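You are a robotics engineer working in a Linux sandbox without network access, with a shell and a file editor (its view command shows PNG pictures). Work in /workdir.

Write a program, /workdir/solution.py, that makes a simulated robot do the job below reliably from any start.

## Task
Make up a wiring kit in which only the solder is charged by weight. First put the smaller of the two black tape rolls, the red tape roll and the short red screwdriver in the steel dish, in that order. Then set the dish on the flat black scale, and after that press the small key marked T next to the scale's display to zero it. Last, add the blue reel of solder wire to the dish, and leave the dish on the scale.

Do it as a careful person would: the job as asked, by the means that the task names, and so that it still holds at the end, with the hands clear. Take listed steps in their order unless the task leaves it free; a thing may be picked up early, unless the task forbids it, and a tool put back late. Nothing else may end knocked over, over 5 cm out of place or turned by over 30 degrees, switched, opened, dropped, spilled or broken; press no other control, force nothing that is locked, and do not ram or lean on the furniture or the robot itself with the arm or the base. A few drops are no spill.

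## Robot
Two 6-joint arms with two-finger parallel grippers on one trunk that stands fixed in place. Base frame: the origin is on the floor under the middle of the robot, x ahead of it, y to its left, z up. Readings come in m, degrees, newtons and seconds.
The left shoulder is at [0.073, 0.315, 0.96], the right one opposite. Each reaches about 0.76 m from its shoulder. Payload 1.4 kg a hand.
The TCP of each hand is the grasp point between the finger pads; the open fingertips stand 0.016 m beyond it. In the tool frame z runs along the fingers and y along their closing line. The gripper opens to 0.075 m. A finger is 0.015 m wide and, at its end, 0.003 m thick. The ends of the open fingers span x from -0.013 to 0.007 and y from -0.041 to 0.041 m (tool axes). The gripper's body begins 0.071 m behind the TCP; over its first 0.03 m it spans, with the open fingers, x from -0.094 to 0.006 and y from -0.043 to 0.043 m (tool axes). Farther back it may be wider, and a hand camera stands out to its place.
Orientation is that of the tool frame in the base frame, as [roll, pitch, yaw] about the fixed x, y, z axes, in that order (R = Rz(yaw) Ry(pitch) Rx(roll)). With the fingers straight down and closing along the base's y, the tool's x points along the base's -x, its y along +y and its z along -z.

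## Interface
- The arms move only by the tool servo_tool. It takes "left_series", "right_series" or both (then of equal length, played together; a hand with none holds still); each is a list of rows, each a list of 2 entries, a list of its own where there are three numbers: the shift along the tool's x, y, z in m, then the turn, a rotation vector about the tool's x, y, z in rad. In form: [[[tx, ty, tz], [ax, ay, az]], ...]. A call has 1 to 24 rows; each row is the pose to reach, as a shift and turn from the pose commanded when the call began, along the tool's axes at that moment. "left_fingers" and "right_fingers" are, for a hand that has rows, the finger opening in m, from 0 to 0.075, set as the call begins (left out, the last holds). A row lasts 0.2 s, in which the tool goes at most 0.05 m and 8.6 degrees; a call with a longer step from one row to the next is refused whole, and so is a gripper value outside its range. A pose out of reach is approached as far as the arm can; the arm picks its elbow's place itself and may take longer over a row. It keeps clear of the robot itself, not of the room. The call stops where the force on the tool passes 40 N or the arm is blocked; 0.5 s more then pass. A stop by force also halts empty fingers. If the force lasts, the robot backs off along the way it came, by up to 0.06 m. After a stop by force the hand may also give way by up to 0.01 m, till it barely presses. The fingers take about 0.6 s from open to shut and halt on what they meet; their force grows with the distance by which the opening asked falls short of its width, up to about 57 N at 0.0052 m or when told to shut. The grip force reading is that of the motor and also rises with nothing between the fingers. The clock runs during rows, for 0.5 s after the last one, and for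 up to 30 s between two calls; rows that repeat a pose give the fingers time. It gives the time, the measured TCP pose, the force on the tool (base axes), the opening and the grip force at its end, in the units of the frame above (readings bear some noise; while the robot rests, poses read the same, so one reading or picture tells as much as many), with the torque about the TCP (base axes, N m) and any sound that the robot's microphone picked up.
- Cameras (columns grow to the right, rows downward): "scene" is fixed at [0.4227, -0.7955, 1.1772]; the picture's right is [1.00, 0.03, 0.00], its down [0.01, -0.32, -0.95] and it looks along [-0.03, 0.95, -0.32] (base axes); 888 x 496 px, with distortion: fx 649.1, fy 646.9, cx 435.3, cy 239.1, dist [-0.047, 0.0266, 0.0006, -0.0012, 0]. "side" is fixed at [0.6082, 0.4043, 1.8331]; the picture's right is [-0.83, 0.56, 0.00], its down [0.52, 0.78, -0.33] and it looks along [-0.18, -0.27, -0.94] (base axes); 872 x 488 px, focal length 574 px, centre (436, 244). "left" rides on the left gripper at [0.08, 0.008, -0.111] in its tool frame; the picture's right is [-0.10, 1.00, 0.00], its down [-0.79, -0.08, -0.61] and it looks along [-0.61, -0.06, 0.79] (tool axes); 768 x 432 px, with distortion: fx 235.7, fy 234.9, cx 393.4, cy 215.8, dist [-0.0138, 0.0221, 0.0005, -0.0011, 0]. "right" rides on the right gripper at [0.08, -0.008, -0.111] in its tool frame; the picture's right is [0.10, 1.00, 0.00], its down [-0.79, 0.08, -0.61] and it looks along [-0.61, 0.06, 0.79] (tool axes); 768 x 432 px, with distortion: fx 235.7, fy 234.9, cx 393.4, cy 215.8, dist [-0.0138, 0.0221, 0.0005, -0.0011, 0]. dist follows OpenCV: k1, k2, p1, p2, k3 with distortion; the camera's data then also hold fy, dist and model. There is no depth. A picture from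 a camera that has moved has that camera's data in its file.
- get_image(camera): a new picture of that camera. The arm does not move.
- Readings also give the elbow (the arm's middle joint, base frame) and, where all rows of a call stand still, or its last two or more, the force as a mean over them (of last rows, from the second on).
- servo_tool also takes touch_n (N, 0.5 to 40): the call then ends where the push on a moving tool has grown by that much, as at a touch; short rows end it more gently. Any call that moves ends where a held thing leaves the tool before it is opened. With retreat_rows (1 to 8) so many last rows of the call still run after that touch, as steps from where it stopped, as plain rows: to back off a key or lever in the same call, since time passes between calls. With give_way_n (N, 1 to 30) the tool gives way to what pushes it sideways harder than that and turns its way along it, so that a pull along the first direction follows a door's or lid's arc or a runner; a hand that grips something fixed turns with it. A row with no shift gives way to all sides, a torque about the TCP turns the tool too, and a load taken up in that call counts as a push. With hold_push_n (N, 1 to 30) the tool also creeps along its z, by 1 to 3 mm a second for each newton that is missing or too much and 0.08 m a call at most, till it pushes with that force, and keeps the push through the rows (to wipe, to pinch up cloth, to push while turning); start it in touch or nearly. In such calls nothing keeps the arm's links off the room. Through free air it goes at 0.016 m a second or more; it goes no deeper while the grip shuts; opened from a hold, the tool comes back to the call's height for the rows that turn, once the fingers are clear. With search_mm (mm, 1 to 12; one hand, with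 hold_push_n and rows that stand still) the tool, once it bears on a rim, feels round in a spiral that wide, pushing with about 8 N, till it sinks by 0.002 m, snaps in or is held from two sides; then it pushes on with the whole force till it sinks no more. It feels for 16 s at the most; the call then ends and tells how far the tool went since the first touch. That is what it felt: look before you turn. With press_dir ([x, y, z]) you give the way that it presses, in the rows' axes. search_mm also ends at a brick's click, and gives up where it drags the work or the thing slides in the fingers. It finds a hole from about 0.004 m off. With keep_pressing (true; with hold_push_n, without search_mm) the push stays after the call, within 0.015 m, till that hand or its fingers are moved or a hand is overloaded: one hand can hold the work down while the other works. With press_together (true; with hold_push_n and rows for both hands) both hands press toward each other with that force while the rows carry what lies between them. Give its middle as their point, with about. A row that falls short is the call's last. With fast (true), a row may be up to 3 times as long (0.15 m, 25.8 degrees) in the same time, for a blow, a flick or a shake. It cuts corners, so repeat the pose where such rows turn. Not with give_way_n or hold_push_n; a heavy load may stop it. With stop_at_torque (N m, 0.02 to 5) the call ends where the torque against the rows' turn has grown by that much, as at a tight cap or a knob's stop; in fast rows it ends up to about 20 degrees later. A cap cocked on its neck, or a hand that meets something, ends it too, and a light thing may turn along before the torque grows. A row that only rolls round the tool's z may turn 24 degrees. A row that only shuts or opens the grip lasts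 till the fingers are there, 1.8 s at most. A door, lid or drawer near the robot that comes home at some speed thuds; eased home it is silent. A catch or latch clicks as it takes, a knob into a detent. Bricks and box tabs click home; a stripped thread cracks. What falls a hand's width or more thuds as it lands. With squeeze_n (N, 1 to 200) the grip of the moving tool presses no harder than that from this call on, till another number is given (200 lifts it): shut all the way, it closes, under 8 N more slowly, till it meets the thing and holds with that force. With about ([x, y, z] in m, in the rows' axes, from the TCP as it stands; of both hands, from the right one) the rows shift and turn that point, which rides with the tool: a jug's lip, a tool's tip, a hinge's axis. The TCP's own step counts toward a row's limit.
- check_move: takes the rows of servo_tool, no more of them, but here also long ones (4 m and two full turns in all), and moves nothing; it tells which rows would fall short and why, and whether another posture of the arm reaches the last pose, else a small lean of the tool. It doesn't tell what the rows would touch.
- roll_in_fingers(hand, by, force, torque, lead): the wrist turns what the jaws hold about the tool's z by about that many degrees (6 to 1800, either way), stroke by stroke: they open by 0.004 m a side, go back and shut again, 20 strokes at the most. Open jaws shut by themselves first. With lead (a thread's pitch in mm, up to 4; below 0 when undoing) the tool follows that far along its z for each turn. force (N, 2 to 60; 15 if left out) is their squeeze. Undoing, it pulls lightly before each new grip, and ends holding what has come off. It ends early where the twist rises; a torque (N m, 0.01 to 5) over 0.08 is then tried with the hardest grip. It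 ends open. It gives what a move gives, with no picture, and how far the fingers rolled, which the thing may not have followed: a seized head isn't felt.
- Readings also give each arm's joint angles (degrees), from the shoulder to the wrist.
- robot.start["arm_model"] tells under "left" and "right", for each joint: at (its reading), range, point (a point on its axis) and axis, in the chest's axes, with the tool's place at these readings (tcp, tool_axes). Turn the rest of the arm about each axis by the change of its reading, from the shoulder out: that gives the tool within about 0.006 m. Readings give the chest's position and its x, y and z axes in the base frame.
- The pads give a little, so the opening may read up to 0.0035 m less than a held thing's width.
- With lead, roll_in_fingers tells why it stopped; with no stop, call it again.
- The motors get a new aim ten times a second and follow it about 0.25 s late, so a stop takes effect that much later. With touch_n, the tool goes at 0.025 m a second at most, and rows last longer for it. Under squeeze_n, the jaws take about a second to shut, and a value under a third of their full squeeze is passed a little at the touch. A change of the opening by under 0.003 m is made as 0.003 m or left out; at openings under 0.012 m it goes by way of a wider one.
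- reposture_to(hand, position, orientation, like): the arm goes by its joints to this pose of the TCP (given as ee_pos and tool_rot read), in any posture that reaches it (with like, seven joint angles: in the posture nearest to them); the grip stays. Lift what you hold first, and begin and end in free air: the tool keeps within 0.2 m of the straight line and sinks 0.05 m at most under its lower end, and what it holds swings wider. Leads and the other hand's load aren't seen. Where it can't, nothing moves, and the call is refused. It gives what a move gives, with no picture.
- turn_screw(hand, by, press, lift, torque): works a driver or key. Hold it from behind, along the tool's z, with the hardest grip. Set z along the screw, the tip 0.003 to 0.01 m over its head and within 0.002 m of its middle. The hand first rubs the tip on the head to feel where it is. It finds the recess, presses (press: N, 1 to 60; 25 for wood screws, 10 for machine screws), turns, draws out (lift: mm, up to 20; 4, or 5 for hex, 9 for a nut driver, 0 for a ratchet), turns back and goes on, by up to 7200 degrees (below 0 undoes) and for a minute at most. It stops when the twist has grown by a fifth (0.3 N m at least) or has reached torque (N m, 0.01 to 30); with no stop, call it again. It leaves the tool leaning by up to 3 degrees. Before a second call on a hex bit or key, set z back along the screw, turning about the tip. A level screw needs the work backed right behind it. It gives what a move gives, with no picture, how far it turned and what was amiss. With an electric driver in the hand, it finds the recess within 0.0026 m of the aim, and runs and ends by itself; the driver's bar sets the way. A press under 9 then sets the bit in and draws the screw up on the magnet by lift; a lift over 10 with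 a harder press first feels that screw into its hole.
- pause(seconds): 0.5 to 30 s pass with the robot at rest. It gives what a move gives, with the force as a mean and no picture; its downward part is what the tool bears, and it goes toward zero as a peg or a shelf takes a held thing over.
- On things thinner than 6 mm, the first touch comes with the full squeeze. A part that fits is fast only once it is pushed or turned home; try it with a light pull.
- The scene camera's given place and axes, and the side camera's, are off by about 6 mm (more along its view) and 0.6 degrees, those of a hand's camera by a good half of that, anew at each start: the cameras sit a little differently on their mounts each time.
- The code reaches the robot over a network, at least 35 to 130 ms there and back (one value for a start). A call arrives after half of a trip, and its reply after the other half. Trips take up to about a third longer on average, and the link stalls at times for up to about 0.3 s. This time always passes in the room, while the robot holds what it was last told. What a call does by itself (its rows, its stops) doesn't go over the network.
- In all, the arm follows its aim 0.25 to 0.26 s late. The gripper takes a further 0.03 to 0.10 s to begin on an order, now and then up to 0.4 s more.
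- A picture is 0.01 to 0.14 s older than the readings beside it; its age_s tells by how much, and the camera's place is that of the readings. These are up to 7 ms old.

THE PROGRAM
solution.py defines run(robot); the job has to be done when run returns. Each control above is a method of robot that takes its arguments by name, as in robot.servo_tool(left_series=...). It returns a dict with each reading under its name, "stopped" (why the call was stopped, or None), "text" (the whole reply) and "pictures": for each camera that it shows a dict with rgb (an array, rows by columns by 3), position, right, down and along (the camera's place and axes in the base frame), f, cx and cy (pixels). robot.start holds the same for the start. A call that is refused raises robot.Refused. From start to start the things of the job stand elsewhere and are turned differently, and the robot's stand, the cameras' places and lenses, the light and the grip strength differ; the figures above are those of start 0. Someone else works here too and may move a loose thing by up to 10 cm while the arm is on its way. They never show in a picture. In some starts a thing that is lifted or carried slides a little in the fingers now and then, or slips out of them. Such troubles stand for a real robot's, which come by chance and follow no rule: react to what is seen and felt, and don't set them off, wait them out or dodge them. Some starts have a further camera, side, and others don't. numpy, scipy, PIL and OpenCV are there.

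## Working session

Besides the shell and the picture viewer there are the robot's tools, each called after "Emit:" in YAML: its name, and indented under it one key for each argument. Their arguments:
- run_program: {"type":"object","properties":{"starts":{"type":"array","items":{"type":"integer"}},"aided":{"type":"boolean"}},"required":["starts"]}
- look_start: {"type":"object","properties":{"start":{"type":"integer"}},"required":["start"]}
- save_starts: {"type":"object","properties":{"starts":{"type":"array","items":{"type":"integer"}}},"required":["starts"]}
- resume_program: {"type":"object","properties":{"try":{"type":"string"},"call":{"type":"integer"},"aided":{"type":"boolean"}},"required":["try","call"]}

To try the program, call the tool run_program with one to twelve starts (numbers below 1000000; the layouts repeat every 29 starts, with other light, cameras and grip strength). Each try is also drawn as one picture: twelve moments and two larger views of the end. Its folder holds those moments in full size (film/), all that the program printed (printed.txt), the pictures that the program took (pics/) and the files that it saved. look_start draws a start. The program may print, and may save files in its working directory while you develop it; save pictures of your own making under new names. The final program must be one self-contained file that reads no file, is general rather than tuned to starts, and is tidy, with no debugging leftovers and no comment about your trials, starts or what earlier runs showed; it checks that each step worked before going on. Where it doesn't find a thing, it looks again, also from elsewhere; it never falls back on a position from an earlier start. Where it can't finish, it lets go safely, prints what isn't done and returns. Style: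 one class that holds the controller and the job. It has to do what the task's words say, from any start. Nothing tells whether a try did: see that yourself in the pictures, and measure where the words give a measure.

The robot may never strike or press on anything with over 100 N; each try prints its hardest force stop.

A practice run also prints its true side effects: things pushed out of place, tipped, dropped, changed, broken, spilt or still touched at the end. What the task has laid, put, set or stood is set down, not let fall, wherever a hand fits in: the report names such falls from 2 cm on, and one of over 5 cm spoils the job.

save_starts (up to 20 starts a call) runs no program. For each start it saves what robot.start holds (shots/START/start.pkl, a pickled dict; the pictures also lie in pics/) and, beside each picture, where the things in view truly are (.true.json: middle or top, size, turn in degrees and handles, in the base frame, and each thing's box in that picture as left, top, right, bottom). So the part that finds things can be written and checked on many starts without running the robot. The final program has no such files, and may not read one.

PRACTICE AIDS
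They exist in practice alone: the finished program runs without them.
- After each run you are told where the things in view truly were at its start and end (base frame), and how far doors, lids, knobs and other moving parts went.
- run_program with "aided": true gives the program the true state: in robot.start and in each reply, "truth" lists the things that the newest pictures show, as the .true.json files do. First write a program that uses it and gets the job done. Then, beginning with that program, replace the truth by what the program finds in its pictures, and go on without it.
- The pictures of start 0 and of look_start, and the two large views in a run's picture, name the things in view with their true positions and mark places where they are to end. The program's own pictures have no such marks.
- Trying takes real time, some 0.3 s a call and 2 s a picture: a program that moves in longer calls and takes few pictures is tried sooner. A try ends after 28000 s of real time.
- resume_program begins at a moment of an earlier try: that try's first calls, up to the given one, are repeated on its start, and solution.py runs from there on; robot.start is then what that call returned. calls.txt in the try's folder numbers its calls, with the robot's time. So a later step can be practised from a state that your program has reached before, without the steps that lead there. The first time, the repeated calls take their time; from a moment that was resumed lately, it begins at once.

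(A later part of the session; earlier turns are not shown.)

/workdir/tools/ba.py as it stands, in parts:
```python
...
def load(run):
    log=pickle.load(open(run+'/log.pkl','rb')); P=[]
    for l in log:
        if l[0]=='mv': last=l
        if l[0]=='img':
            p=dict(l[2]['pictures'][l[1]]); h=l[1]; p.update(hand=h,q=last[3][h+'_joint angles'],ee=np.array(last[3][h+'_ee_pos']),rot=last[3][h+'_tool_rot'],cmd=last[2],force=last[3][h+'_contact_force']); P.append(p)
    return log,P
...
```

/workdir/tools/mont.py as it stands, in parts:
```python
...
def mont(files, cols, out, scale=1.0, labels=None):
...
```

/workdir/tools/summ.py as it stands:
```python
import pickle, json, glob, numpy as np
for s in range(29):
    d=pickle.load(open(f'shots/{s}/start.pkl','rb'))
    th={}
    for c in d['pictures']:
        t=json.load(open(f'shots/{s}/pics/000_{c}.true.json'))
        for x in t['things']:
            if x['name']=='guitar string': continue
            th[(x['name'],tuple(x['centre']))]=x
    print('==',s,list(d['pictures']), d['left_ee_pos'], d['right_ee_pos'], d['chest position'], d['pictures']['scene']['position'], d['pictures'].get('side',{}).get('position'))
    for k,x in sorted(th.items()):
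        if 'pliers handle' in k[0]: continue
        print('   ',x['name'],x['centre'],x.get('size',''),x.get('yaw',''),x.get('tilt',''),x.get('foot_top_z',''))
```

View /workdir/view/a.png

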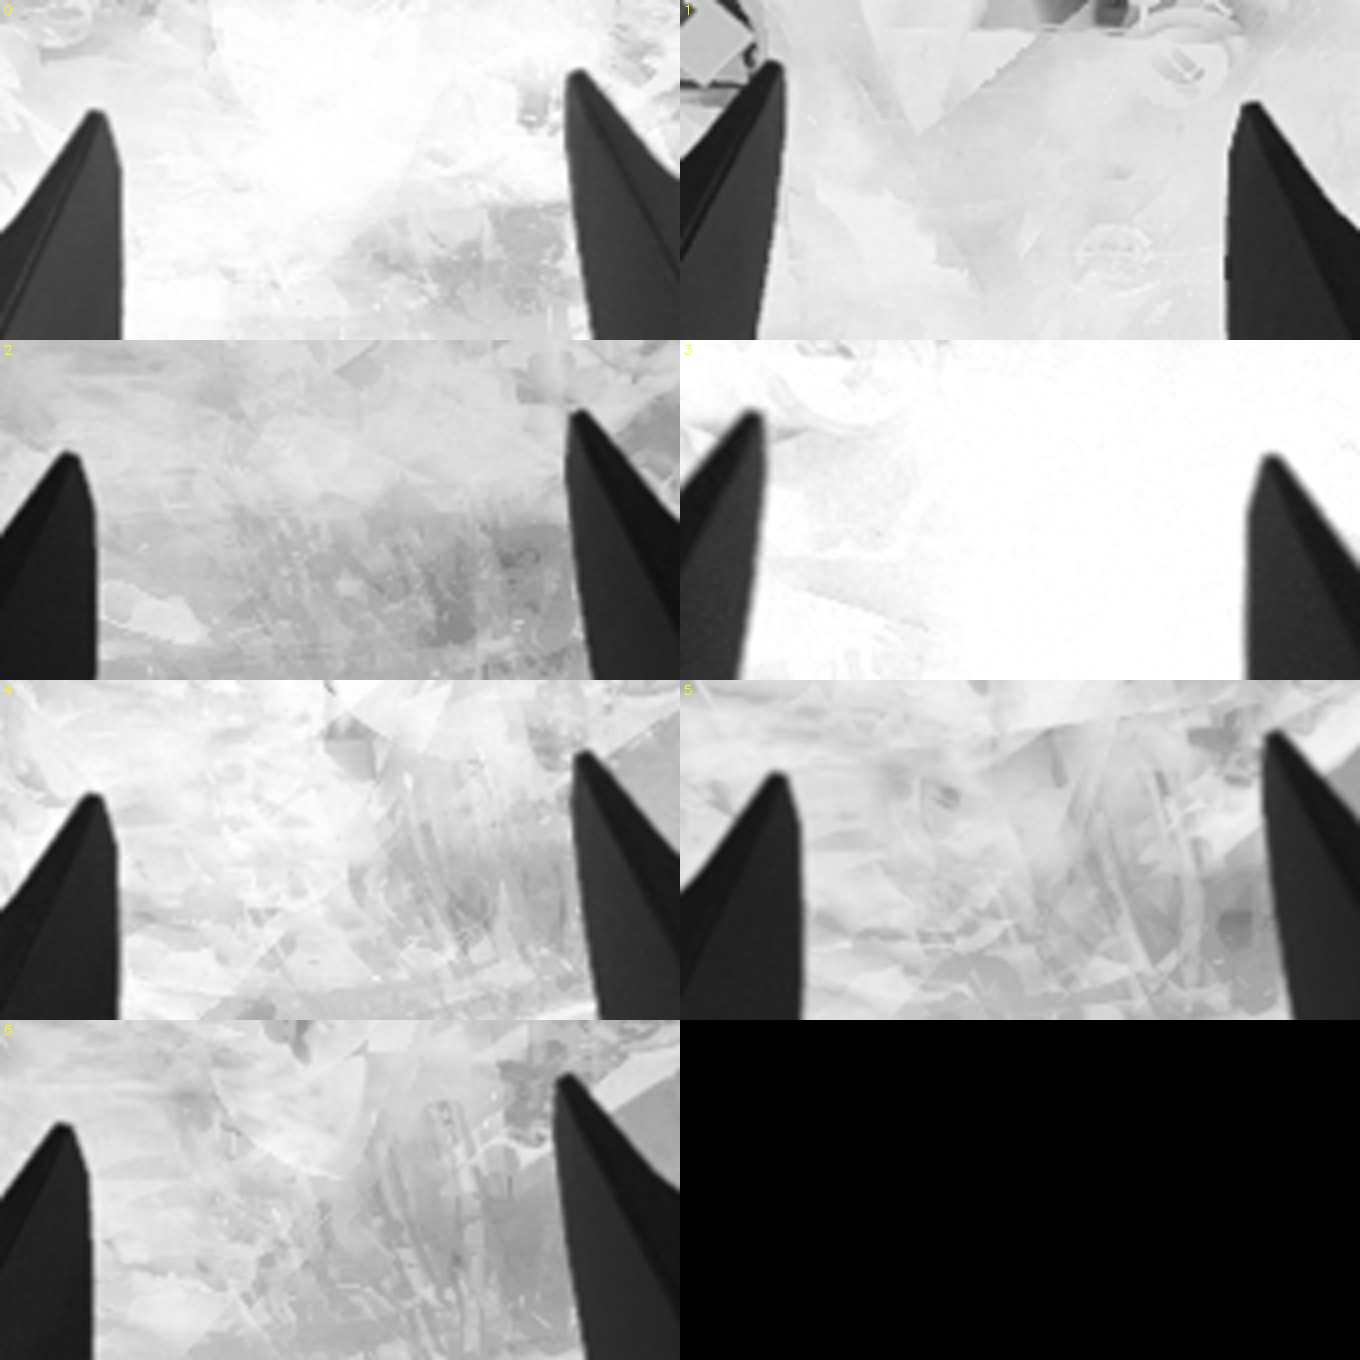

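```bash
cd /workdir; ls; ls tools runs view | head -120; cat tools/kin.py; cat tools/geo.py
```

```text
pics
runs
shots
solution.py
start0
tools
view
runs:
003_start0
004_start0
004_start2
004_start3
004_start9
005_start0
005_start7
006_start0

tools:
ba.py
crops.py
fr.py
geo.py
kin.py
mont.py
reg.py
summ.py
tips.py

view:
a.png
b.png
import pickle, numpy as np
from scipy.spatial.transform import Rotation as Ro
from scipy.optimize import least_squares
class Arm:
    def __init__(s,m,chest=(0,0,0.96)):
        s.at=np.array(m['at']); s.rng=np.array(m['range']); s.pt=np.array(m['point'])+chest; ax=np.array(m['axis'])
        s.ax=ax/np.maximum(np.linalg.norm(ax,axis=1,keepdims=True),1e-9); s.tcp=np.array(m['tcp'])+chest
        s.R=Ro.from_matrix(np.array(m['tool_axes']).T).as_matrix()
    def fk(s,q,allp=False):
        R=np.eye(3); t=np.zeros(3); P=[];A=[]
        for i in range(7):
            P.append(R@s.pt[i]+t); A.append(R@s.ax[i])
            r=Ro.from_rotvec(s.ax[i]*np.radians(q[i]-s.at[i])).as_matrix()
            t=R@(s.pt[i]-r@s.pt[i])+t; R=R@r
        if allp: return R@s.tcp+t,R@s.R,np.array(P),np.array(A)
        return R@s.tcp+t,R@s.R
    def ik(s,p,R,q0=None):
        idx=[0,1,3,4,5,6]; q=np.array(s.at if q0 is None else q0,float)
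        def f(x):
            q[idx]=x; a,b=s.fk(q); return np.r_[a-p,0.3*Ro.from_matrix(b@R.T).as_rotvec()]
        r=least_squares(f,np.clip(q[idx],s.rng[idx,0]+.1,s.rng[idx,1]-.1),bounds=(s.rng[idx,0],s.rng[idx,1]))
        q[idx]=r.x; return q.copy(),np.linalg.norm(r.fun)
def pose(yaw,lean,roll=0):
    # lean outward about horizontal axis, heading yaw
    return Ro.from_euler('z',yaw,degrees=True).as_matrix()@Ro.from_euler('y',180-lean,degrees=True).as_matrix()@Ro.from_euler('z',roll,degrees=True).as_matrix()
if __name__=='__main__':
    d=pickle.load(open('shots/0/start.pkl','rb'))
    L=Arm(d['arm_model']['left'])
    print(L.fk(L.at))
    for z in (0.775,0.80,0.85,0.9,0.95,1.0,1.05):
      out=[]
      for lean in (0,10,20,30,35,40,45,50,60):
        best=None;lo=None
        for x in np.arange(0.2,0.9,0.005):
            q,e=L.ik(np.array([x,0.3,z]),pose(0,lean),[0,40,0,80,50,90,0] if best is None else best[1])
            if e<1e-3:
                best=(x,q); lo=lo or x
            elif best: break
        out.append(f'{lean}:{lo:.2f}-{best[0]:.3f}' if best else f'{lean}:none')
      print(z,out, best[1].round(0))
import numpy as np, cv2, pickle, json
def K(p): return np.array([[p['f'],0,p['cx']],[0,p.get('fy',p['f']),p['cy']],[0,0,1.]])
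def Rc(p):
    R=np.array([p['right'],p['down'],p['along']],float).T
    u,_,v=np.linalg.svd(R); return u@v
def proj(p,X,R=None,t=None):
    R=Rc(p) if R is None else R; t=np.array(p['position']) if t is None else t
    c=(np.asarray(X,float)-t)@R; z=np.maximum(c[...,2],1e-6); x=c[...,0]/z;y=c[...,1]/z
    d=p.get('dist',[0]*5); r2=np.minimum(x*x+y*y,9); k=1+d[0]*r2+d[1]*r2**2+d[4]*r2**3
    xd=x*k+2*d[2]*x*y+d[3]*(r2+2*x*x); yd=y*k+d[2]*(r2+2*y*y)+2*d[3]*x*y
    return np.stack([p['f']*xd+p['cx'],p.get('fy',p['f'])*yd+p['cy']],-1)
def ray(p,uv,R=None):
    R=Rc(p) if R is None else R
    n=cv2.undistortPointsIter(np.asarray(uv,float).reshape(-1,1,2),K(p),np.array(p.get('dist',[0]*5),float),None,None,(3,30,1e-9)).reshape(-1,2)
    return np.c_[n,np.ones(len(n))]@R.T
def ortho(p,z,x0,x1,y0,y1,res=0.001,R=None,t=None):
    X,Y=np.meshgrid(np.arange(x1,x0,-res),np.arange(y1,y0,-res),indexing='ij')
    uv=proj(p,np.stack([X,Y,np.full_like(X,z)],-1),R,t).astype('float32')
    return cv2.remap(p['rgb'],uv[...,0],uv[...,1],cv2.INTER_CUBIC)
def grid(im,x0,x1,y0,y1,res,step=0.1):
    im=im.copy()
    for x in np.arange(np.ceil(x0/step)*step,x1,step):
        r=int((x1-x)/res); cv2.line(im,(0,r),(im.shape[1],r),(0,200,255),1); cv2.putText(im,f'x{x:.2f}',(2,r-2),0,0.45,(255,0,255),1)
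    for y in np.arange(np.ceil(y0/step)*step,y1,step):
        c=int((y1-y)/res); cv2.line(im,(c,0),(c,im.shape[0]),(0,200,255),1); cv2.putText(im,f'y{y:.2f}',(c+2,12),0,0.45,(255,0,255),1)
    return im
```

```bash
cd /workdir; cat tools/ba.py; cat tools/reg.py; cat solution.py; cat tools/mont.py
```

```text
import sys; sys.path.insert(0,'/workdir/tools')
from geo import *
from scipy.spatial.transform import Rotation as Ro
from scipy.optimize import least_squares
from scipy.sparse import lil_matrix
def gripmask(p):
    # hull of gripper in camera px (approx), open fingers
    m=np.full(p['rgb'].shape[:2],255,np.uint8)
    u=lambda x,y:(p['cx']+x*p['f'],p['cy']+y*p['f'])
    cv2.fillPoly(m,[np.array([u(-0.25,-0.2),u(-0.8,0.3),u(-0.5,1.1),u(0.6,1.1),u(0.85,0.3),u(0.25,-0.2)],np.int32)],0)
    return m
sift=cv2.SIFT_create(contrastThreshold=0.015)
def feats(p):
    c=np.array(p['position']); h=c[2]-0.77
    res=h/p['f']*0.7; x0,x1,y0,y1=c[0]-1.7*h-.05,c[0]+1.7*h+.1,c[1]-1.9*h-.05,c[1]+1.9*h+.05
    X,Y=np.meshgrid(np.arange(x1,x0,-res),np.arange(y1,y0,-res),indexing='ij')
    W=np.stack([X,Y,np.full_like(X,0.77)],-1)
    uv=proj(p,W).astype('float32'); uv[((W-c)@Rc(p))[...,2]<0.02]=-100
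    g=cv2.cvtColor(p['rgb'],cv2.COLOR_RGB2GRAY)
    im=cv2.remap(g,uv[...,0],uv[...,1],cv2.INTER_CUBIC); m=cv2.remap(gripmask(p),uv[...,0],uv[...,1],cv2.INTER_NEAREST)
    m=cv2.erode(m,np.ones((9,9)))
    k,d=sift.detectAndCompute(im,m)
    pt=np.array([q.pt for q in k])-0.25
    Wp=np.c_[x1-pt[:,1]*res,y1-pt[:,0]*res,np.full(len(pt),0.77)]
    d=np.sqrt(d/d.sum(1,keepdims=True))
    return proj(p,Wp),d,Wp
def match(pa,fa,pb,fb):
    D=fa[1]@fb[1].T
    D[np.linalg.norm(fa[2][:,None]-fb[2][None],axis=2)>0.12]=0
    i=D.argmax(1); best=D.max(1); D2=D.copy(); D2[np.arange(len(i)),i]=0
    ok=(np.sqrt(np.maximum(2-2*best,0))<0.8*np.sqrt(2-2*D2.max(1)))&(D.argmax(0)[i]==np.arange(len(i)))
    a=np.where(ok)[0]; b=i[ok]
    if len(a)<15: return []
    na=ray(pa,fa[0][a],np.eye(3))[:,:2]; nb=ray(pb,fb[0][b],np.eye(3))[:,:2]
    E,m=cv2.findEssentialMat(na,nb,np.eye(3),cv2.USAC_MAGSAC,0.999,1.2/pa['f'])
    if m is None or m.sum()<15: return []
    m=m.ravel()>0
    return list(zip(a[m],b[m]))
def tracks(P):
    F=[feats(p) for p in P]; par={}
    def find(x):
        while par.setdefault(x,x)!=x: x=par[x]
        return x
    M=np.zeros((len(P),len(P)),int)
    for i in range(len(P)):
        for j in range(i):
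            m=match(P[i],F[i],P[j],F[j]); M[i,j]=M[j,i]=len(m)
            for a,b in m: par[find((i,a))]=find((j,b))
    T={}
    for x in list(par): T.setdefault(find(x),[]).append(x)
    T=[t for t in T.values() if len({i for i,_ in t})==len(t)]
    obs=[(i,k,*F[i][0][a]) for k,t in enumerate(T) for i,a in t]
    return np.array(obs),M
def tri(C,D):
    D=D/np.linalg.norm(D,axis=1,keepdims=True); A=np.eye(3)-D[:,:,None]*D[:,None,:]
    return np.linalg.solve(A.sum(0)+np.diag([0,0,1e-3]),np.einsum('nij,nj->i',A,C)+[0,0,0.77e-3])
def ba(P,obs,sp=0.01,sr=0.08,fixed={}):
    n=len(P); R=np.array([Rc(p) for p in P]); C=np.array([p['position'] for p in P],float); R0=R.copy(); C0=C.copy()
    ci=obs[:,0].astype(int); pi=obs[:,1].astype(int); m=pi.max()+1
    d=np.zeros((len(obs),3))
    for i in range(n):
        if (ci==i).any(): d[ci==i]=ray(P[i],obs[ci==i,2:],np.eye(3))
    d/=np.linalg.norm(d,axis=1,keepdims=True)
    X=np.array([tri(C[ci[pi==k]],np.einsum('nij,nj->ni',R[ci[pi==k]],d[pi==k])) for k in range(m)])
    X[:,2]=np.clip(X[:,2],0.7,0.9)
    for k,v in fixed.items(): X[k]=v
    pw=np.full(m,1/0.5**2); X0=X.copy()
    for k in fixed: pw[k]=1/0.0007**2
    sk=lambda v:np.cross(np.eye(3)[None],v[:,None,:])
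    for it in range(40):
        v=X[pi]-C[ci]; L=np.linalg.norm(v,axis=1); u=v/L[:,None]; w=np.einsum('nij,nj->ni',R[ci],d)
        r=(u-w)*300; e=np.linalg.norm(r,axis=1); s=max(0.7,20*0.8**it); W=1/(1+(e/s)**2)/0.5**2
        Jx=300*(np.eye(3)-u[:,:,None]*u[:,None,:])/L[:,None,None]; Jc=np.concatenate([300*sk(w),-Jx],2)
        Hxx=np.zeros((m,3,3)); np.add.at(Hxx,pi,W[:,None,None]*Jx.transpose(0,2,1)@Jx); Hxx+=np.eye(3)*(pw+1e3*0.7**it)[:,None,None]
        gx=np.zeros((m,3)); np.add.at(gx,pi,W[:,None]*np.einsum('nij,ni->nj',Jx,r)); gx+=pw[:,None]*(X-X0)
        Hcc=np.zeros((n,6,6)); np.add.at(Hcc,ci,W[:,None,None]*Jc.transpose(0,2,1)@Jc)
        gc=np.zeros((n,6)); np.add.at(gc,ci,W[:,None]*np.einsum('nij,ni->nj',Jc,r))
        pr=np.r_[[1/sr**2]*3,[1/sp**2]*3]; dv=np.c_[Ro.from_matrix(R@R0.transpose(0,2,1)).as_rotvec(),C-C0]
        Hcc+=np.diag(pr); gc+=pr*dv
        B=np.zeros((m,n,6,3)); B[pi,ci]=W[:,None,None]*Jc.transpose(0,2,1)@Jx; B=B.reshape(m,n*6,3); Hi=np.linalg.inv(Hxx)
        BH=B@Hi; S=-BH.transpose(1,0,2).reshape(n*6,-1)@B.transpose(1,0,2).reshape(n*6,-1).T
        for i in range(n): S[6*i:6*i+6,6*i:6*i+6]+=Hcc[i]
        dc=-np.linalg.solve(S,gc.ravel()-np.einsum('mij,mj->i',BH,gx))
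        dx=-np.einsum('mij,mj->mi',Hi,gx+np.einsum('mij,i->mj',B,dc)); dc=dc.reshape(n,6)
        R=Ro.from_rotvec(dc[:,:3]).as_matrix()@R; C=C+dc[:,3:]; X=X+dx
    return R,C,X,e
def load(run):
    log=pickle.load(open(run+'/log.pkl','rb')); P=[]
    for l in log:
        if l[0]=='mv': last=l
        if l[0]=='img':
            p=dict(l[2]['pictures'][l[1]]); h=l[1]; p.update(hand=h,q=last[3][h+'_joint angles'],ee=np.array(last[3][h+'_ee_pos']),rot=last[3][h+'_tool_rot'],cmd=last[2],force=last[3][h+'_contact_force']); P.append(p)
    return log,P
if __name__=='__main__':
    np.set_printoptions(linewidth=200,suppress=True,precision=1)
    run=sys.argv[1]; log,P=load(run)
    obs,M=tracks(P); print(len(obs)); R,C,X,e=ba(P,obs); print(np.median(e),(e<1.5).mean())
    pickle.dump((obs,R,C,X,e),open(run+'/ba.pkl','wb'))
    for i,p in enumerate(P):
        dR=R[i]@Rc(p).T; tcp=C[i]+dR@(p['ee']-p['position']); Rt=Ro.from_euler('xyz',p['rot'],degrees=True)
        w=np.degrees(Ro.from_matrix(dR).as_rotvec())
        print(i,p['hand'][0],((obs[:,0]==i)&(e<1.5)).sum(),'w',w,'wtool',Rt.inv().apply(w),'cam',(C[i]-p['position'])*1e3,'tcp',(tcp-p['ee'])*1e3,np.round(p['q']).astype(int))
import sys; sys.path.insert(0,'/workdir/tools')
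from ba import *; from kin import Arm
np.set_printoptions(linewidth=200,suppress=True,precision=1)
def samp(im,uv):
    uv=uv.astype('float32'); sh=uv.shape[:-1]; u=uv.reshape(-1,sh[-1],2)
    return cv2.remap(im,u[...,0],u[...,1],cv2.INTER_LINEAR,borderValue=0).reshape(sh+im.shape[2:])
def circfit(P,R,C,views,c,r,chan,pol,span=0.004,tilt=False,n=72):
    a=np.arange(n)*2*np.pi/n; u=np.c_[np.cos(a),np.sin(a),0*a]; x=np.r_[c,r,0,0]
    G={i:chan(P[i]['rgb'].astype('float32')) for i in views}; M={i:gripmask(P[i]) for i in views}
    def pts(x,dr=0): 
        q=u*(x[3]+dr); q[:,2]=q[:,0]*x[4]+q[:,1]*x[5]; return x[:3]+q
    for sp in (span,span,span/2,span/3,0.001):
        O=[]
        for i in views:
            s=np.linspace(-sp,sp,41); uv=np.stack([proj(P[i],pts(x,k),R[i],C[i]) for k in s],1)
            I=samp(G[i],uv); g=np.gradient(cv2.GaussianBlur(I,(7,1),1.5),axis=1); g=np.abs(g) if pol==0 else pol*g; k=g.argmax(1)
            ok=(samp(M[i],uv).min(1)>250)&(k>0)&(k<40)
            nn=uv[:,-1]-uv[:,0]; nn/=np.linalg.norm(nn,axis=1,keepdims=True)
            O.append((i,ok,uv[np.arange(n),k],nn))
        f=lambda x:np.concatenate([((proj(P[i],pts(x),R[i],C[i])-q)*nn).sum(1)[ok] for i,ok,q,nn in O]+[x[4:]*(1 if tilt else 1e4)])
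        o=least_squares(f,x,loss='cauchy',f_scale=0.5,x_scale=0.001); x=o.x
    return x,np.median(np.abs(o.fun))
gray=lambda a:a.mean(2)
def register(run,verbose=True):
    log,P=load(run); obs,R,C,X,e=pickle.load(open(run+'/ba.pkl','rb'))
    tr=log[0][1]['truth']; g=lambda n,k=0:np.array([t for t in tr if t['name']==n][k]['centre'])
    tp=[t for t in tr if t['name']=='insulating tape' and t['size'][0]<0.05][0]['centre']
    A=[];B=[]
    def best(c,r,ch,pol,V,sp,**k):
        o=[circfit(P,R,C,V,c+np.array([dx,dy,0]),r,ch,pol,sp,**k) for dx in(-.005,0,.005) for dy in(-.005,0,.005)]
        o=[q for q in o if abs(q[0][3]-r)<0.25*r]
        return min(o,key=lambda q:q[1])
    x,m=best(np.r_[tp[:2],0.797],0.019,gray,-1,[1,2,3,4,5,6,10,12,15],0.004); print('tape core',x*1e3,m); A.append(x[:3]); B.append([*tp[:2],0.795])
    d=g('steel parts dish'); x,m=best(d+[0,0,.021],0.073,gray,0,[0,1,2,10],0.005,tilt=True); print('rim',x*1e3,m); 
    A.append(x[:3]); B.append(d+[0,0,.021])
    x,m=best(d+[0,0,-.02],0.064,gray,-1,[0,1,2,10],0.005,tilt=True); print('floor',x*1e3,m)
    k=g('kitchen scale tare button'); x,m=best(k+[0,0,.002],0.010,gray,-1,[17,18,19,20,22,23],0.003); print('key',x*1e3,m); A.append(x[:3]); B.append(k+[0,0,0.001])
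    k=g('solder reel'); x,m=best(k+[0,0,.006],0.017,lambda a:a[...,0],-1,[12,13,17,18,19,20,22],0.005); print('label',x*1e3,m)
    x,m=circfit(P,R,C,[12,13,17,18,19,20,22],x[:3],0.026,lambda a:a[...,2]-a[...,0],-1); print('flange',x*1e3,m)
    A=np.array(A);B=np.array(B); print('A-B',(A-B)*1e3)
    return log,P,obs,R,C,X,e,A,B
if __name__=='__main__':
  for run in sys.argv[1:]:
    log,P,obs,R,C,X,e,A,B=register(run)
    cnt=np.bincount(obs[e<1,1].astype(int),minlength=len(X)); 
    im=np.full((900,1300,3),255,np.uint8)
    for x in X[cnt>=3]:
        t=np.clip((x[2]-0.755)/0.03,0,1); cv2.circle(im,(int((0.8-x[1])*1000),int((1.1-x[0])*1000)),3,tuple(int(v) for v in cv2.applyColorMap(np.uint8([[t*255]]),cv2.COLORMAP_JET)[0,0]),-1)
    cv2.imwrite('view/b.png',im)
    # parametric fit
    for h in ('left','right'):
        arm=Arm(log[0][1]['arm_model'][h]); I=[i for i,p in enumerate(P) if p['hand']==h and ((obs[:,0]==i)&(e<1.5)).sum()>90 and i!=11]
        if len(I)<6: continue
        def f(x,mode):
            out=[]
            for i in I:
                p=P[i]; q=np.array(p['q']); t0,R0,PP,AA=arm.fk(q,True); dq=np.insert(x[:6],2,0)
                tau=np.einsum('ij,ij->i',AA,np.cross(np.array([PP[3]*0.3+PP[4]*.7]*4+[t0*.4+PP[6]*.6]*3)-PP,[0,0,-1]))
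                if mode>0: dq=dq+tau*np.insert(x[18:24],2,0)
                t1,R1=arm.fk(q+dq); dR=R1@R0.T; Rt=Ro.from_euler('xyz',p['rot'],degrees=True).as_matrix()
                Rm=dR@Rt@Ro.from_rotvec(np.radians(x[6:9])).as_matrix()@Rt.T@Rc(p); Cm=p['ee']+t1-t0+dR@(p['position']-p['ee']+Rt@x[9:12]/1e3)
                G=Ro.from_rotvec(np.radians(x[12:15])).as_matrix(); Rm=G@Rm; Cm=G@(Cm-[.5,0,.9])*(1+x[24]/100)+[.5,0,.9]+x[15:18]/1e3
                out.append(np.r_[np.degrees(Ro.from_matrix(R[i]@Rm.T).as_rotvec())*5,(C[i]-Cm)*1e3])
            return np.r_[np.ravel(out),x[:6]/3,x[6:9]/.5,x[9:12]/4,x[12:15]/2,x[15:18]/10,x[18:24]/10,x[24]/2]
        for mode in (0,1):
            o=least_squares(f,np.zeros(25),args=(mode,)); r=o.fun[:6*len(I)].reshape(-1,6)/[5,5,5,1,1,1]
            print(h,mode,'dq',o.x[:6],'he',o.x[6:12],'G',o.x[12:18],'sag',o.x[18:],'rms',np.sqrt((r**2).mean(0)).round(2).tolist())
import os, pickle, numpy as np
from scipy.spatial.transform import Rotation as Ro
def pose(yaw,lean,roll=0):
    return (Ro.from_euler('z',yaw,degrees=True)*Ro.from_euler('y',180-lean,degrees=True)*Ro.from_euler('z',roll,degrees=True))
def run(robot):
    log=[('start',robot.start)]; cmd={}; out=open('out.txt','w')
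    def extra(r): return [x for x in r['text'].split('\n') if not any(a in x for a in('_ee_','_tool_','_force','_torque','_gap','angles','elbow','chest','time_s','allow'))]
    def rep(h,p,R):
        r=robot.reposture_to(hand=h,position=list(p),orientation=list(R.as_euler('xyz',degrees=True))); cmd[h]=(np.array(p),R); log.append(('mv',h,cmd[h],r))
    def mv(h,q,R2=None,pic=False,hold=0,step=0.025,**k):
        p,R=cmd[h]; q=np.array(q); R2=R if R2 is None else R2
        t=R.inv().apply(q-p); w=(R.inv()*R2).as_rotvec()
        n=min(20,int(max(np.linalg.norm(t)/step,np.linalg.norm(w)/0.1))+1)
        rows=[[list(t*k/n),list(w*k/n)] for k in range(1,n+1)]
        r=robot.servo_tool(**{h+'_series':rows+[rows[-1]]*hold},**k); cmd[h]=(q,R2); log.append(('mv',h,cmd[h],r))
        print(h[0],r['time_s'],q.round(4),np.round((r[h+'_ee_pos']-q)*1000,1),r[h+'_contact_force'],r[h+'_finger_gap'],r[h+'_gripper_force'],r['stopped'],extra(r),k,file=out,flush=True)
        if pic: log.append(('img',h,robot.get_image(camera=h)))
        return r
    rep('right',[0.25,-0.3,0.99],pose(0,0)); rep('left',[0.32,0.35,0.98],pose(0,0))
    mv('left',[0.5,0.44,0.86],pose(15,15))
    mv('left',[0.5,0.44,0.86],hold=2)
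    for z in (0.85,0.84,0.837,0.834,0.831,0.834,0.837,0.84,0.843,0.846,0.849,0.852,0.855): mv('left',[0.5,0.44,z])
    for y in (0.442,0.444,0.446,0.448,0.446,0.444,0.442,0.44): mv('left',[0.5,y,0.855])
    for g in (0.05,0.03,0.0): mv('left',[0.5,0.44,0.855],hold=3,pic=True,left_fingers=g)
    mv('left',[0.5,0.44,0.80])
    for z in np.arange(0.79,0.745,-0.004): mv('left',[0.5,0.44,z])
    mv('left',[0.5,0.44,0.80])
    r=mv('left',[0.5,0.44,0.74],step=0.004,touch_n=4)
    mv('left',[0.5,0.44,0.74],hold=1)
    mv('left',[0.5,0.44,0.80])
    r=mv('left',[0.5,0.44,0.74],step=0.004,touch_n=2)
    mv('left',[0.5,0.44,0.74],hold=1)
    mv('left',[0.5,0.44,0.86],left_fingers=0.075)
    rep('left',[0.36,0.16,0.98],pose(0,0)); 
    for q,a in (([0.36,-0.08,0.97],(60,20,0)),([0.30,-0.06,0.97],(70,30,0))):
        rep('right',q,pose(*a)); log.append(('img','right',robot.get_image(camera='right')))
    pickle.dump(log,open('log.pkl','wb'))
import sys, cv2, numpy as np
def mont(files, cols, out, scale=1.0, labels=None):
    ims=[cv2.imread(f) if isinstance(f,str) else f for f in files]
    ims=[cv2.resize(i,None,fx=scale,fy=scale,interpolation=cv2.INTER_AREA if scale<1 else cv2.INTER_CUBIC) for i in ims]
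    h=max(i.shape[0] for i in ims); w=max(i.shape[1] for i in ims)
    rows=(len(ims)+cols-1)//cols
    M=np.zeros((rows*h,cols*w,3),np.uint8)
    for k,i in enumerate(ims):
        if i.ndim==2: i=cv2.cvtColor(i,cv2.COLOR_GRAY2BGR)
        r,c=divmod(k,cols); M[r*h:r*h+i.shape[0],c*w:c*w+i.shape[1]]=i
        lab=labels[k] if labels else (files[k][-28:] if isinstance(files[k],str) else str(k))
        cv2.putText(M,str(lab),(c*w+3,r*h+14),0,0.45,(0,255,255),1)
    cv2.imwrite(out,M)
if __name__=='__main__':
    mont(sys.argv[4:],int(sys.argv[2]),sys.argv[1],float(sys.argv[3]))
```

View /workdir/start0/pics/000_side.png

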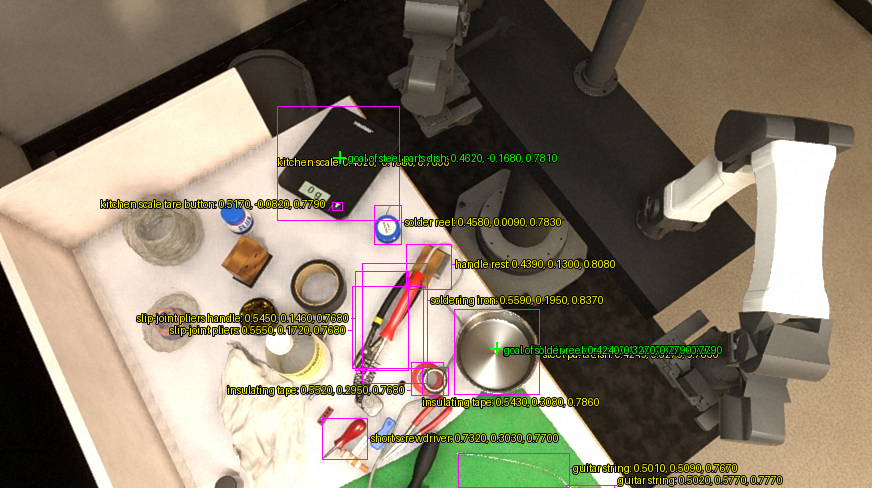

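View /workdir/start0/pics/000_scene.png

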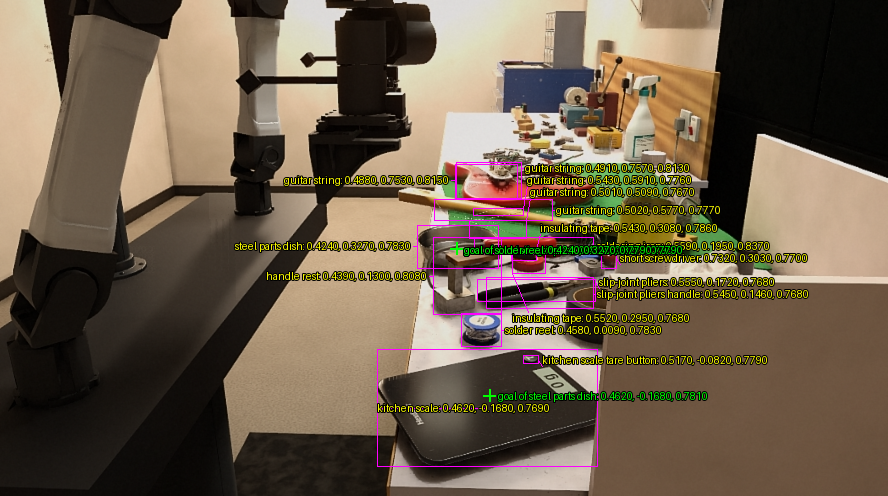

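```bash
cd /workdir; ls runs/005_start0/pics | head -60 | tr '\n' ' '; python3 - <<'E'
import sys; sys.path.insert(0,'tools')
from ba import *; from mont import mont
log,P=load('runs/005_start0')
for i,p in enumerate(P): print(i,p['hand'],p['ee'].round(3),p['rot'])
mont([P[i]['rgb'][...,::-1].copy() for i in (1,3,5,7,10,17)],2,'view/a.png',1.0,[1,3,5,7,10,17])
E
python3 tools/summ.py 2>/dev/null | head -40
```

```text
000_left.json 000_left.png 000_right.json 000_right.png 000_scene.json 000_scene.png 000_side.json 000_side.png 004_left.json 004_left.png 007_left.json 007_left.png 009_left.json 009_left.png 011_left.json 011_left.png 013_left.json 013_left.png 016_left.json 016_left.png 018_left.json 018_left.png 021_left.json 021_left.png 023_left.json 023_left.png 025_left.json 025_left.png 028_left.json 028_left.png 031_left.json 031_left.png 033_left.json 033_left.png 036_left.json 036_left.png 038_left.json 038_left.png 040_left.json 040_left.png 044_right.json 044_right.png 046_right.json 046_right.png 049_right.json 049_right.png 051_right.json 051_right.png 053_right.json 053_right.png 056_right.json 056_right.png 058_right.json 058_right.png 060_right.json 060_right.png 062_right.json 062_right.png 065_right.json 065_right.png 0 left [0.38  0.4   0.982] [179.9, 0.6, -180.0]
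1 left [0.441 0.331 0.962] [-179.8, 0.6, 179.6]
2 left [0.461 0.331 0.907] [-179.8, 0.8, 179.7]
3 left [0.52  0.313 0.896] [-179.8, 5.6, -179.9]
4 left [0.53  0.312 0.857] [-179.8, 5.4, 179.9]
5 left [0.53  0.312 0.895] [176.4, 6.3, 150.2]
6 left [0.53  0.329 0.912] [-175.5, 7.8, -150.5]
7 left [0.599 0.334 0.922] [179.8, 28.7, -179.5]
8 left [0.658 0.324 0.878] [179.8, 42.3, -179.9]
9 left [0.559 0.327 0.958] [-179.8, 23.8, -179.7]
10 left [0.45  0.3   0.925] [-179.3, -0.1, 110.5]
11 left [0.43  0.278 0.926] [179.4, -0.4, -110.7]
12 left [0.451 0.18  0.951] [179.9, 5.4, 160.4]
13 left [0.451 0.052 0.953] [-180.0, 15.0, 145.3]
14 left [ 0.448 -0.048  0.935] [-179.7, 24.9, 139.7]
15 left [0.421 0.147 0.971] [-179.9, 9.5, 160.0]
16 right [ 0.359 -0.203  0.979] [-179.9, 0.5, -179.9]
17 right [ 0.439 -0.182  0.952] [-179.8, 0.6, -170.4]
18 right [ 0.458 -0.152  0.884] [-179.9, -0.1, -160.5]
19 right [ 0.499 -0.12   0.865] [179.8, 9.8, -159.9]
20 right [ 0.459 -0.12   0.894] [177.0, 2.8, 150.5]
21 right [ 0.44  -0.12   0.895] [179.1, -0.4, -110.4]
22 right [ 0.451 -0.001  0.904] [179.6, 10.6, -144.8]
23 right [0.433 0.053 0.932] [179.4, 16.1, -139.6]
24 right [0.43  0.062 0.931] [179.4, 16.9, -138.6]
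25 right [ 0.403 -0.072  0.968] [-177.2, 2.3, -155.8]
== 0 ['scene', 'right', 'left', 'side'] [0.206, 0.5173, 0.9928] [0.2685, -0.0396, 0.9941] [0.0001, 0.0001, 0.96] [ 0.4227 -0.7955  1.1772] [0.6082 0.4043 1.8331]
    handle rest [0.439, 0.13, 0.808] [0.094, 0.048, 0.096] -152.0 0 [0.76, 0.856]
    insulating tape [0.543, 0.308, 0.786] [0.046, 0.046, 0.019] -90.0 0 [0.776, 0.795]
    insulating tape [0.552, 0.295, 0.768] [0.057, 0.057, 0.016] -90.0 0 [0.76, 0.776]
    kitchen scale [0.462, -0.168, 0.769] [0.17, 0.22, 0.018] 115.0 0 [0.76, 0.778]
    kitchen scale tare button [0.517, -0.082, 0.779]    
    short screwdriver [0.732, 0.303, 0.77] [0.027, 0.027, 0.094] -99.0 83 [0.747, 0.793]
    slip-joint pliers [0.555, 0.172, 0.768] [0.205, 0.036, 0.016] -155.0 0 [0.76, 0.776]
    solder reel [0.458, 0.009, 0.783] [0.061, 0.052, 0.046] -106.0 0 [0.76, 0.806]
    soldering iron [0.559, 0.195, 0.837] [0.218, 0.025, 0.025] 28.0 8 [0.809, 0.865]
    steel parts dish [0.424, 0.327, 0.783] [0.15, 0.146, 0.042] -92.0 2 [0.758, 0.807]
== 1 ['scene', 'right', 'left', 'side'] [0.209, 0.5148, 0.9926] [0.2726, -0.0342, 0.9927] [-0.0, 0.0, 0.96] [ 0.3763 -0.7816  1.184 ] [0.6328 0.4567 1.8039]
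    handle rest [0.439, 0.13, 0.808] [0.094, 0.048, 0.096] -152.0 0 [0.76, 0.856]
    insulating tape [0.543, 0.308, 0.786] [0.046, 0.046, 0.019] -90.0 0 [0.776, 0.795]
    insulating tape [0.552, 0.295, 0.768] [0.057, 0.057, 0.016] -90.0 0 [0.76, 0.776]
    kitchen scale [0.476, -0.188, 0.769] [0.17, 0.22, 0.018] 97.0 0 [0.76, 0.778]
    kitchen scale tare button [0.554, -0.123, 0.779]    
    short screwdriver [0.732, 0.303, 0.77] [0.027, 0.027, 0.094] -99.0 83 [0.747, 0.793]
    slip-joint pliers [0.555, 0.172, 0.768] [0.205, 0.036, 0.016] -155.0 0 [0.76, 0.776]
    solder reel [0.434, 0.008, 0.783] [0.061, 0.052, 0.046] 18.0 0 [0.76, 0.806]
    soldering iron [0.559, 0.195, 0.837] [0.218, 0.025, 0.025] 28.0 8 [0.809, 0.865]
    steel parts dish [0.424, 0.327, 0.783] [0.15, 0.146, 0.042] -92.0 2 [0.758, 0.807]
== 2 ['scene', 'right', 'left', 'side'] [0.3138, 0.2379, 0.9935] [0.2695, -0.0383, 0.994] [0.0, -0.0001, 0.96] [0.957  0.5854 1.292 ] [ 0.6281 -0.4072  2.0508]
    handle rest [0.389, 0.08, 0.808] [0.094, 0.048, 0.096] -152.0 0 [0.76, 0.856]
    insulating tape [0.493, 0.258, 0.786] [0.046, 0.046, 0.019] -90.0 0 [0.776, 0.795]
    insulating tape [0.502, 0.245, 0.768] [0.057, 0.057, 0.016] -90.0 0 [0.76, 0.776]
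    iron stand [0.594, 0.205, 0.807] [0.079, 0.076, 0.094] -165.0 0 [0.76, 0.854]
    kitchen scale [0.451, -0.204, 0.769] [0.17, 0.22, 0.018] 170.0 0 [0.76, 0.778]
    kitchen scale tare button [0.411, -0.11, 0.779]    
    long-nose pliers [0.568, 0.314, 0.766] [0.15, 0.027, 0.013] -173.0 0 [0.76, 0.773]
    short screwdriver [0.682, 0.253, 0.77] [0.027, 0.027, 0.094] -99.0 83 [0.747, 0.793]
    slip-joint pliers [0.505, 0.122, 0.768] [0.205, 0.036, 0.016] -155.0 0 [0.76, 0.776]
    solder reel [0.469, -0.03, 0.783] [0.061, 0.052, 0.046] -169.0 0 [0.76, 0.806]
    soldering iron [0.509, 0.145, 0.837] [0.218, 0.025, 0.025] 28.0 8 [0.809, 0.865]
    steel parts dish [0.374, 0.277, 0.783] [0.15, 0.146, 0.042] -92.0 2 [0.758, 0.807]
    tape scrap [0.547, 0.232, 0.766] [0.021, 0.021, 0.012] -90.0 0 [0.76, 0.772]
== 3 ['scene', 'right', 'left', 'side'] [0.2427, 0.4852, 0.9926] [0.3102, -0.1207, 0.9934] [0.0001, 0.0001, 0.9601] [ 0.2741 -0.8909  1.1805] [ 0.702  -0.1463  1.8456]
    handle rest [0.389, 0.03, 0.808] [0.094, 0.048, 0.096] -152.0 0 [0.76, 0.856]
    insulating tape [0.493, 0.208, 0.786] [0.046, 0.046, 0.019] -90.0 0 [0.776, 0.795]
    insulating tape [0.502, 0.195, 0.768] [0.057, 0.057, 0.016] -90.0 0 [0.76, 0.776]
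```

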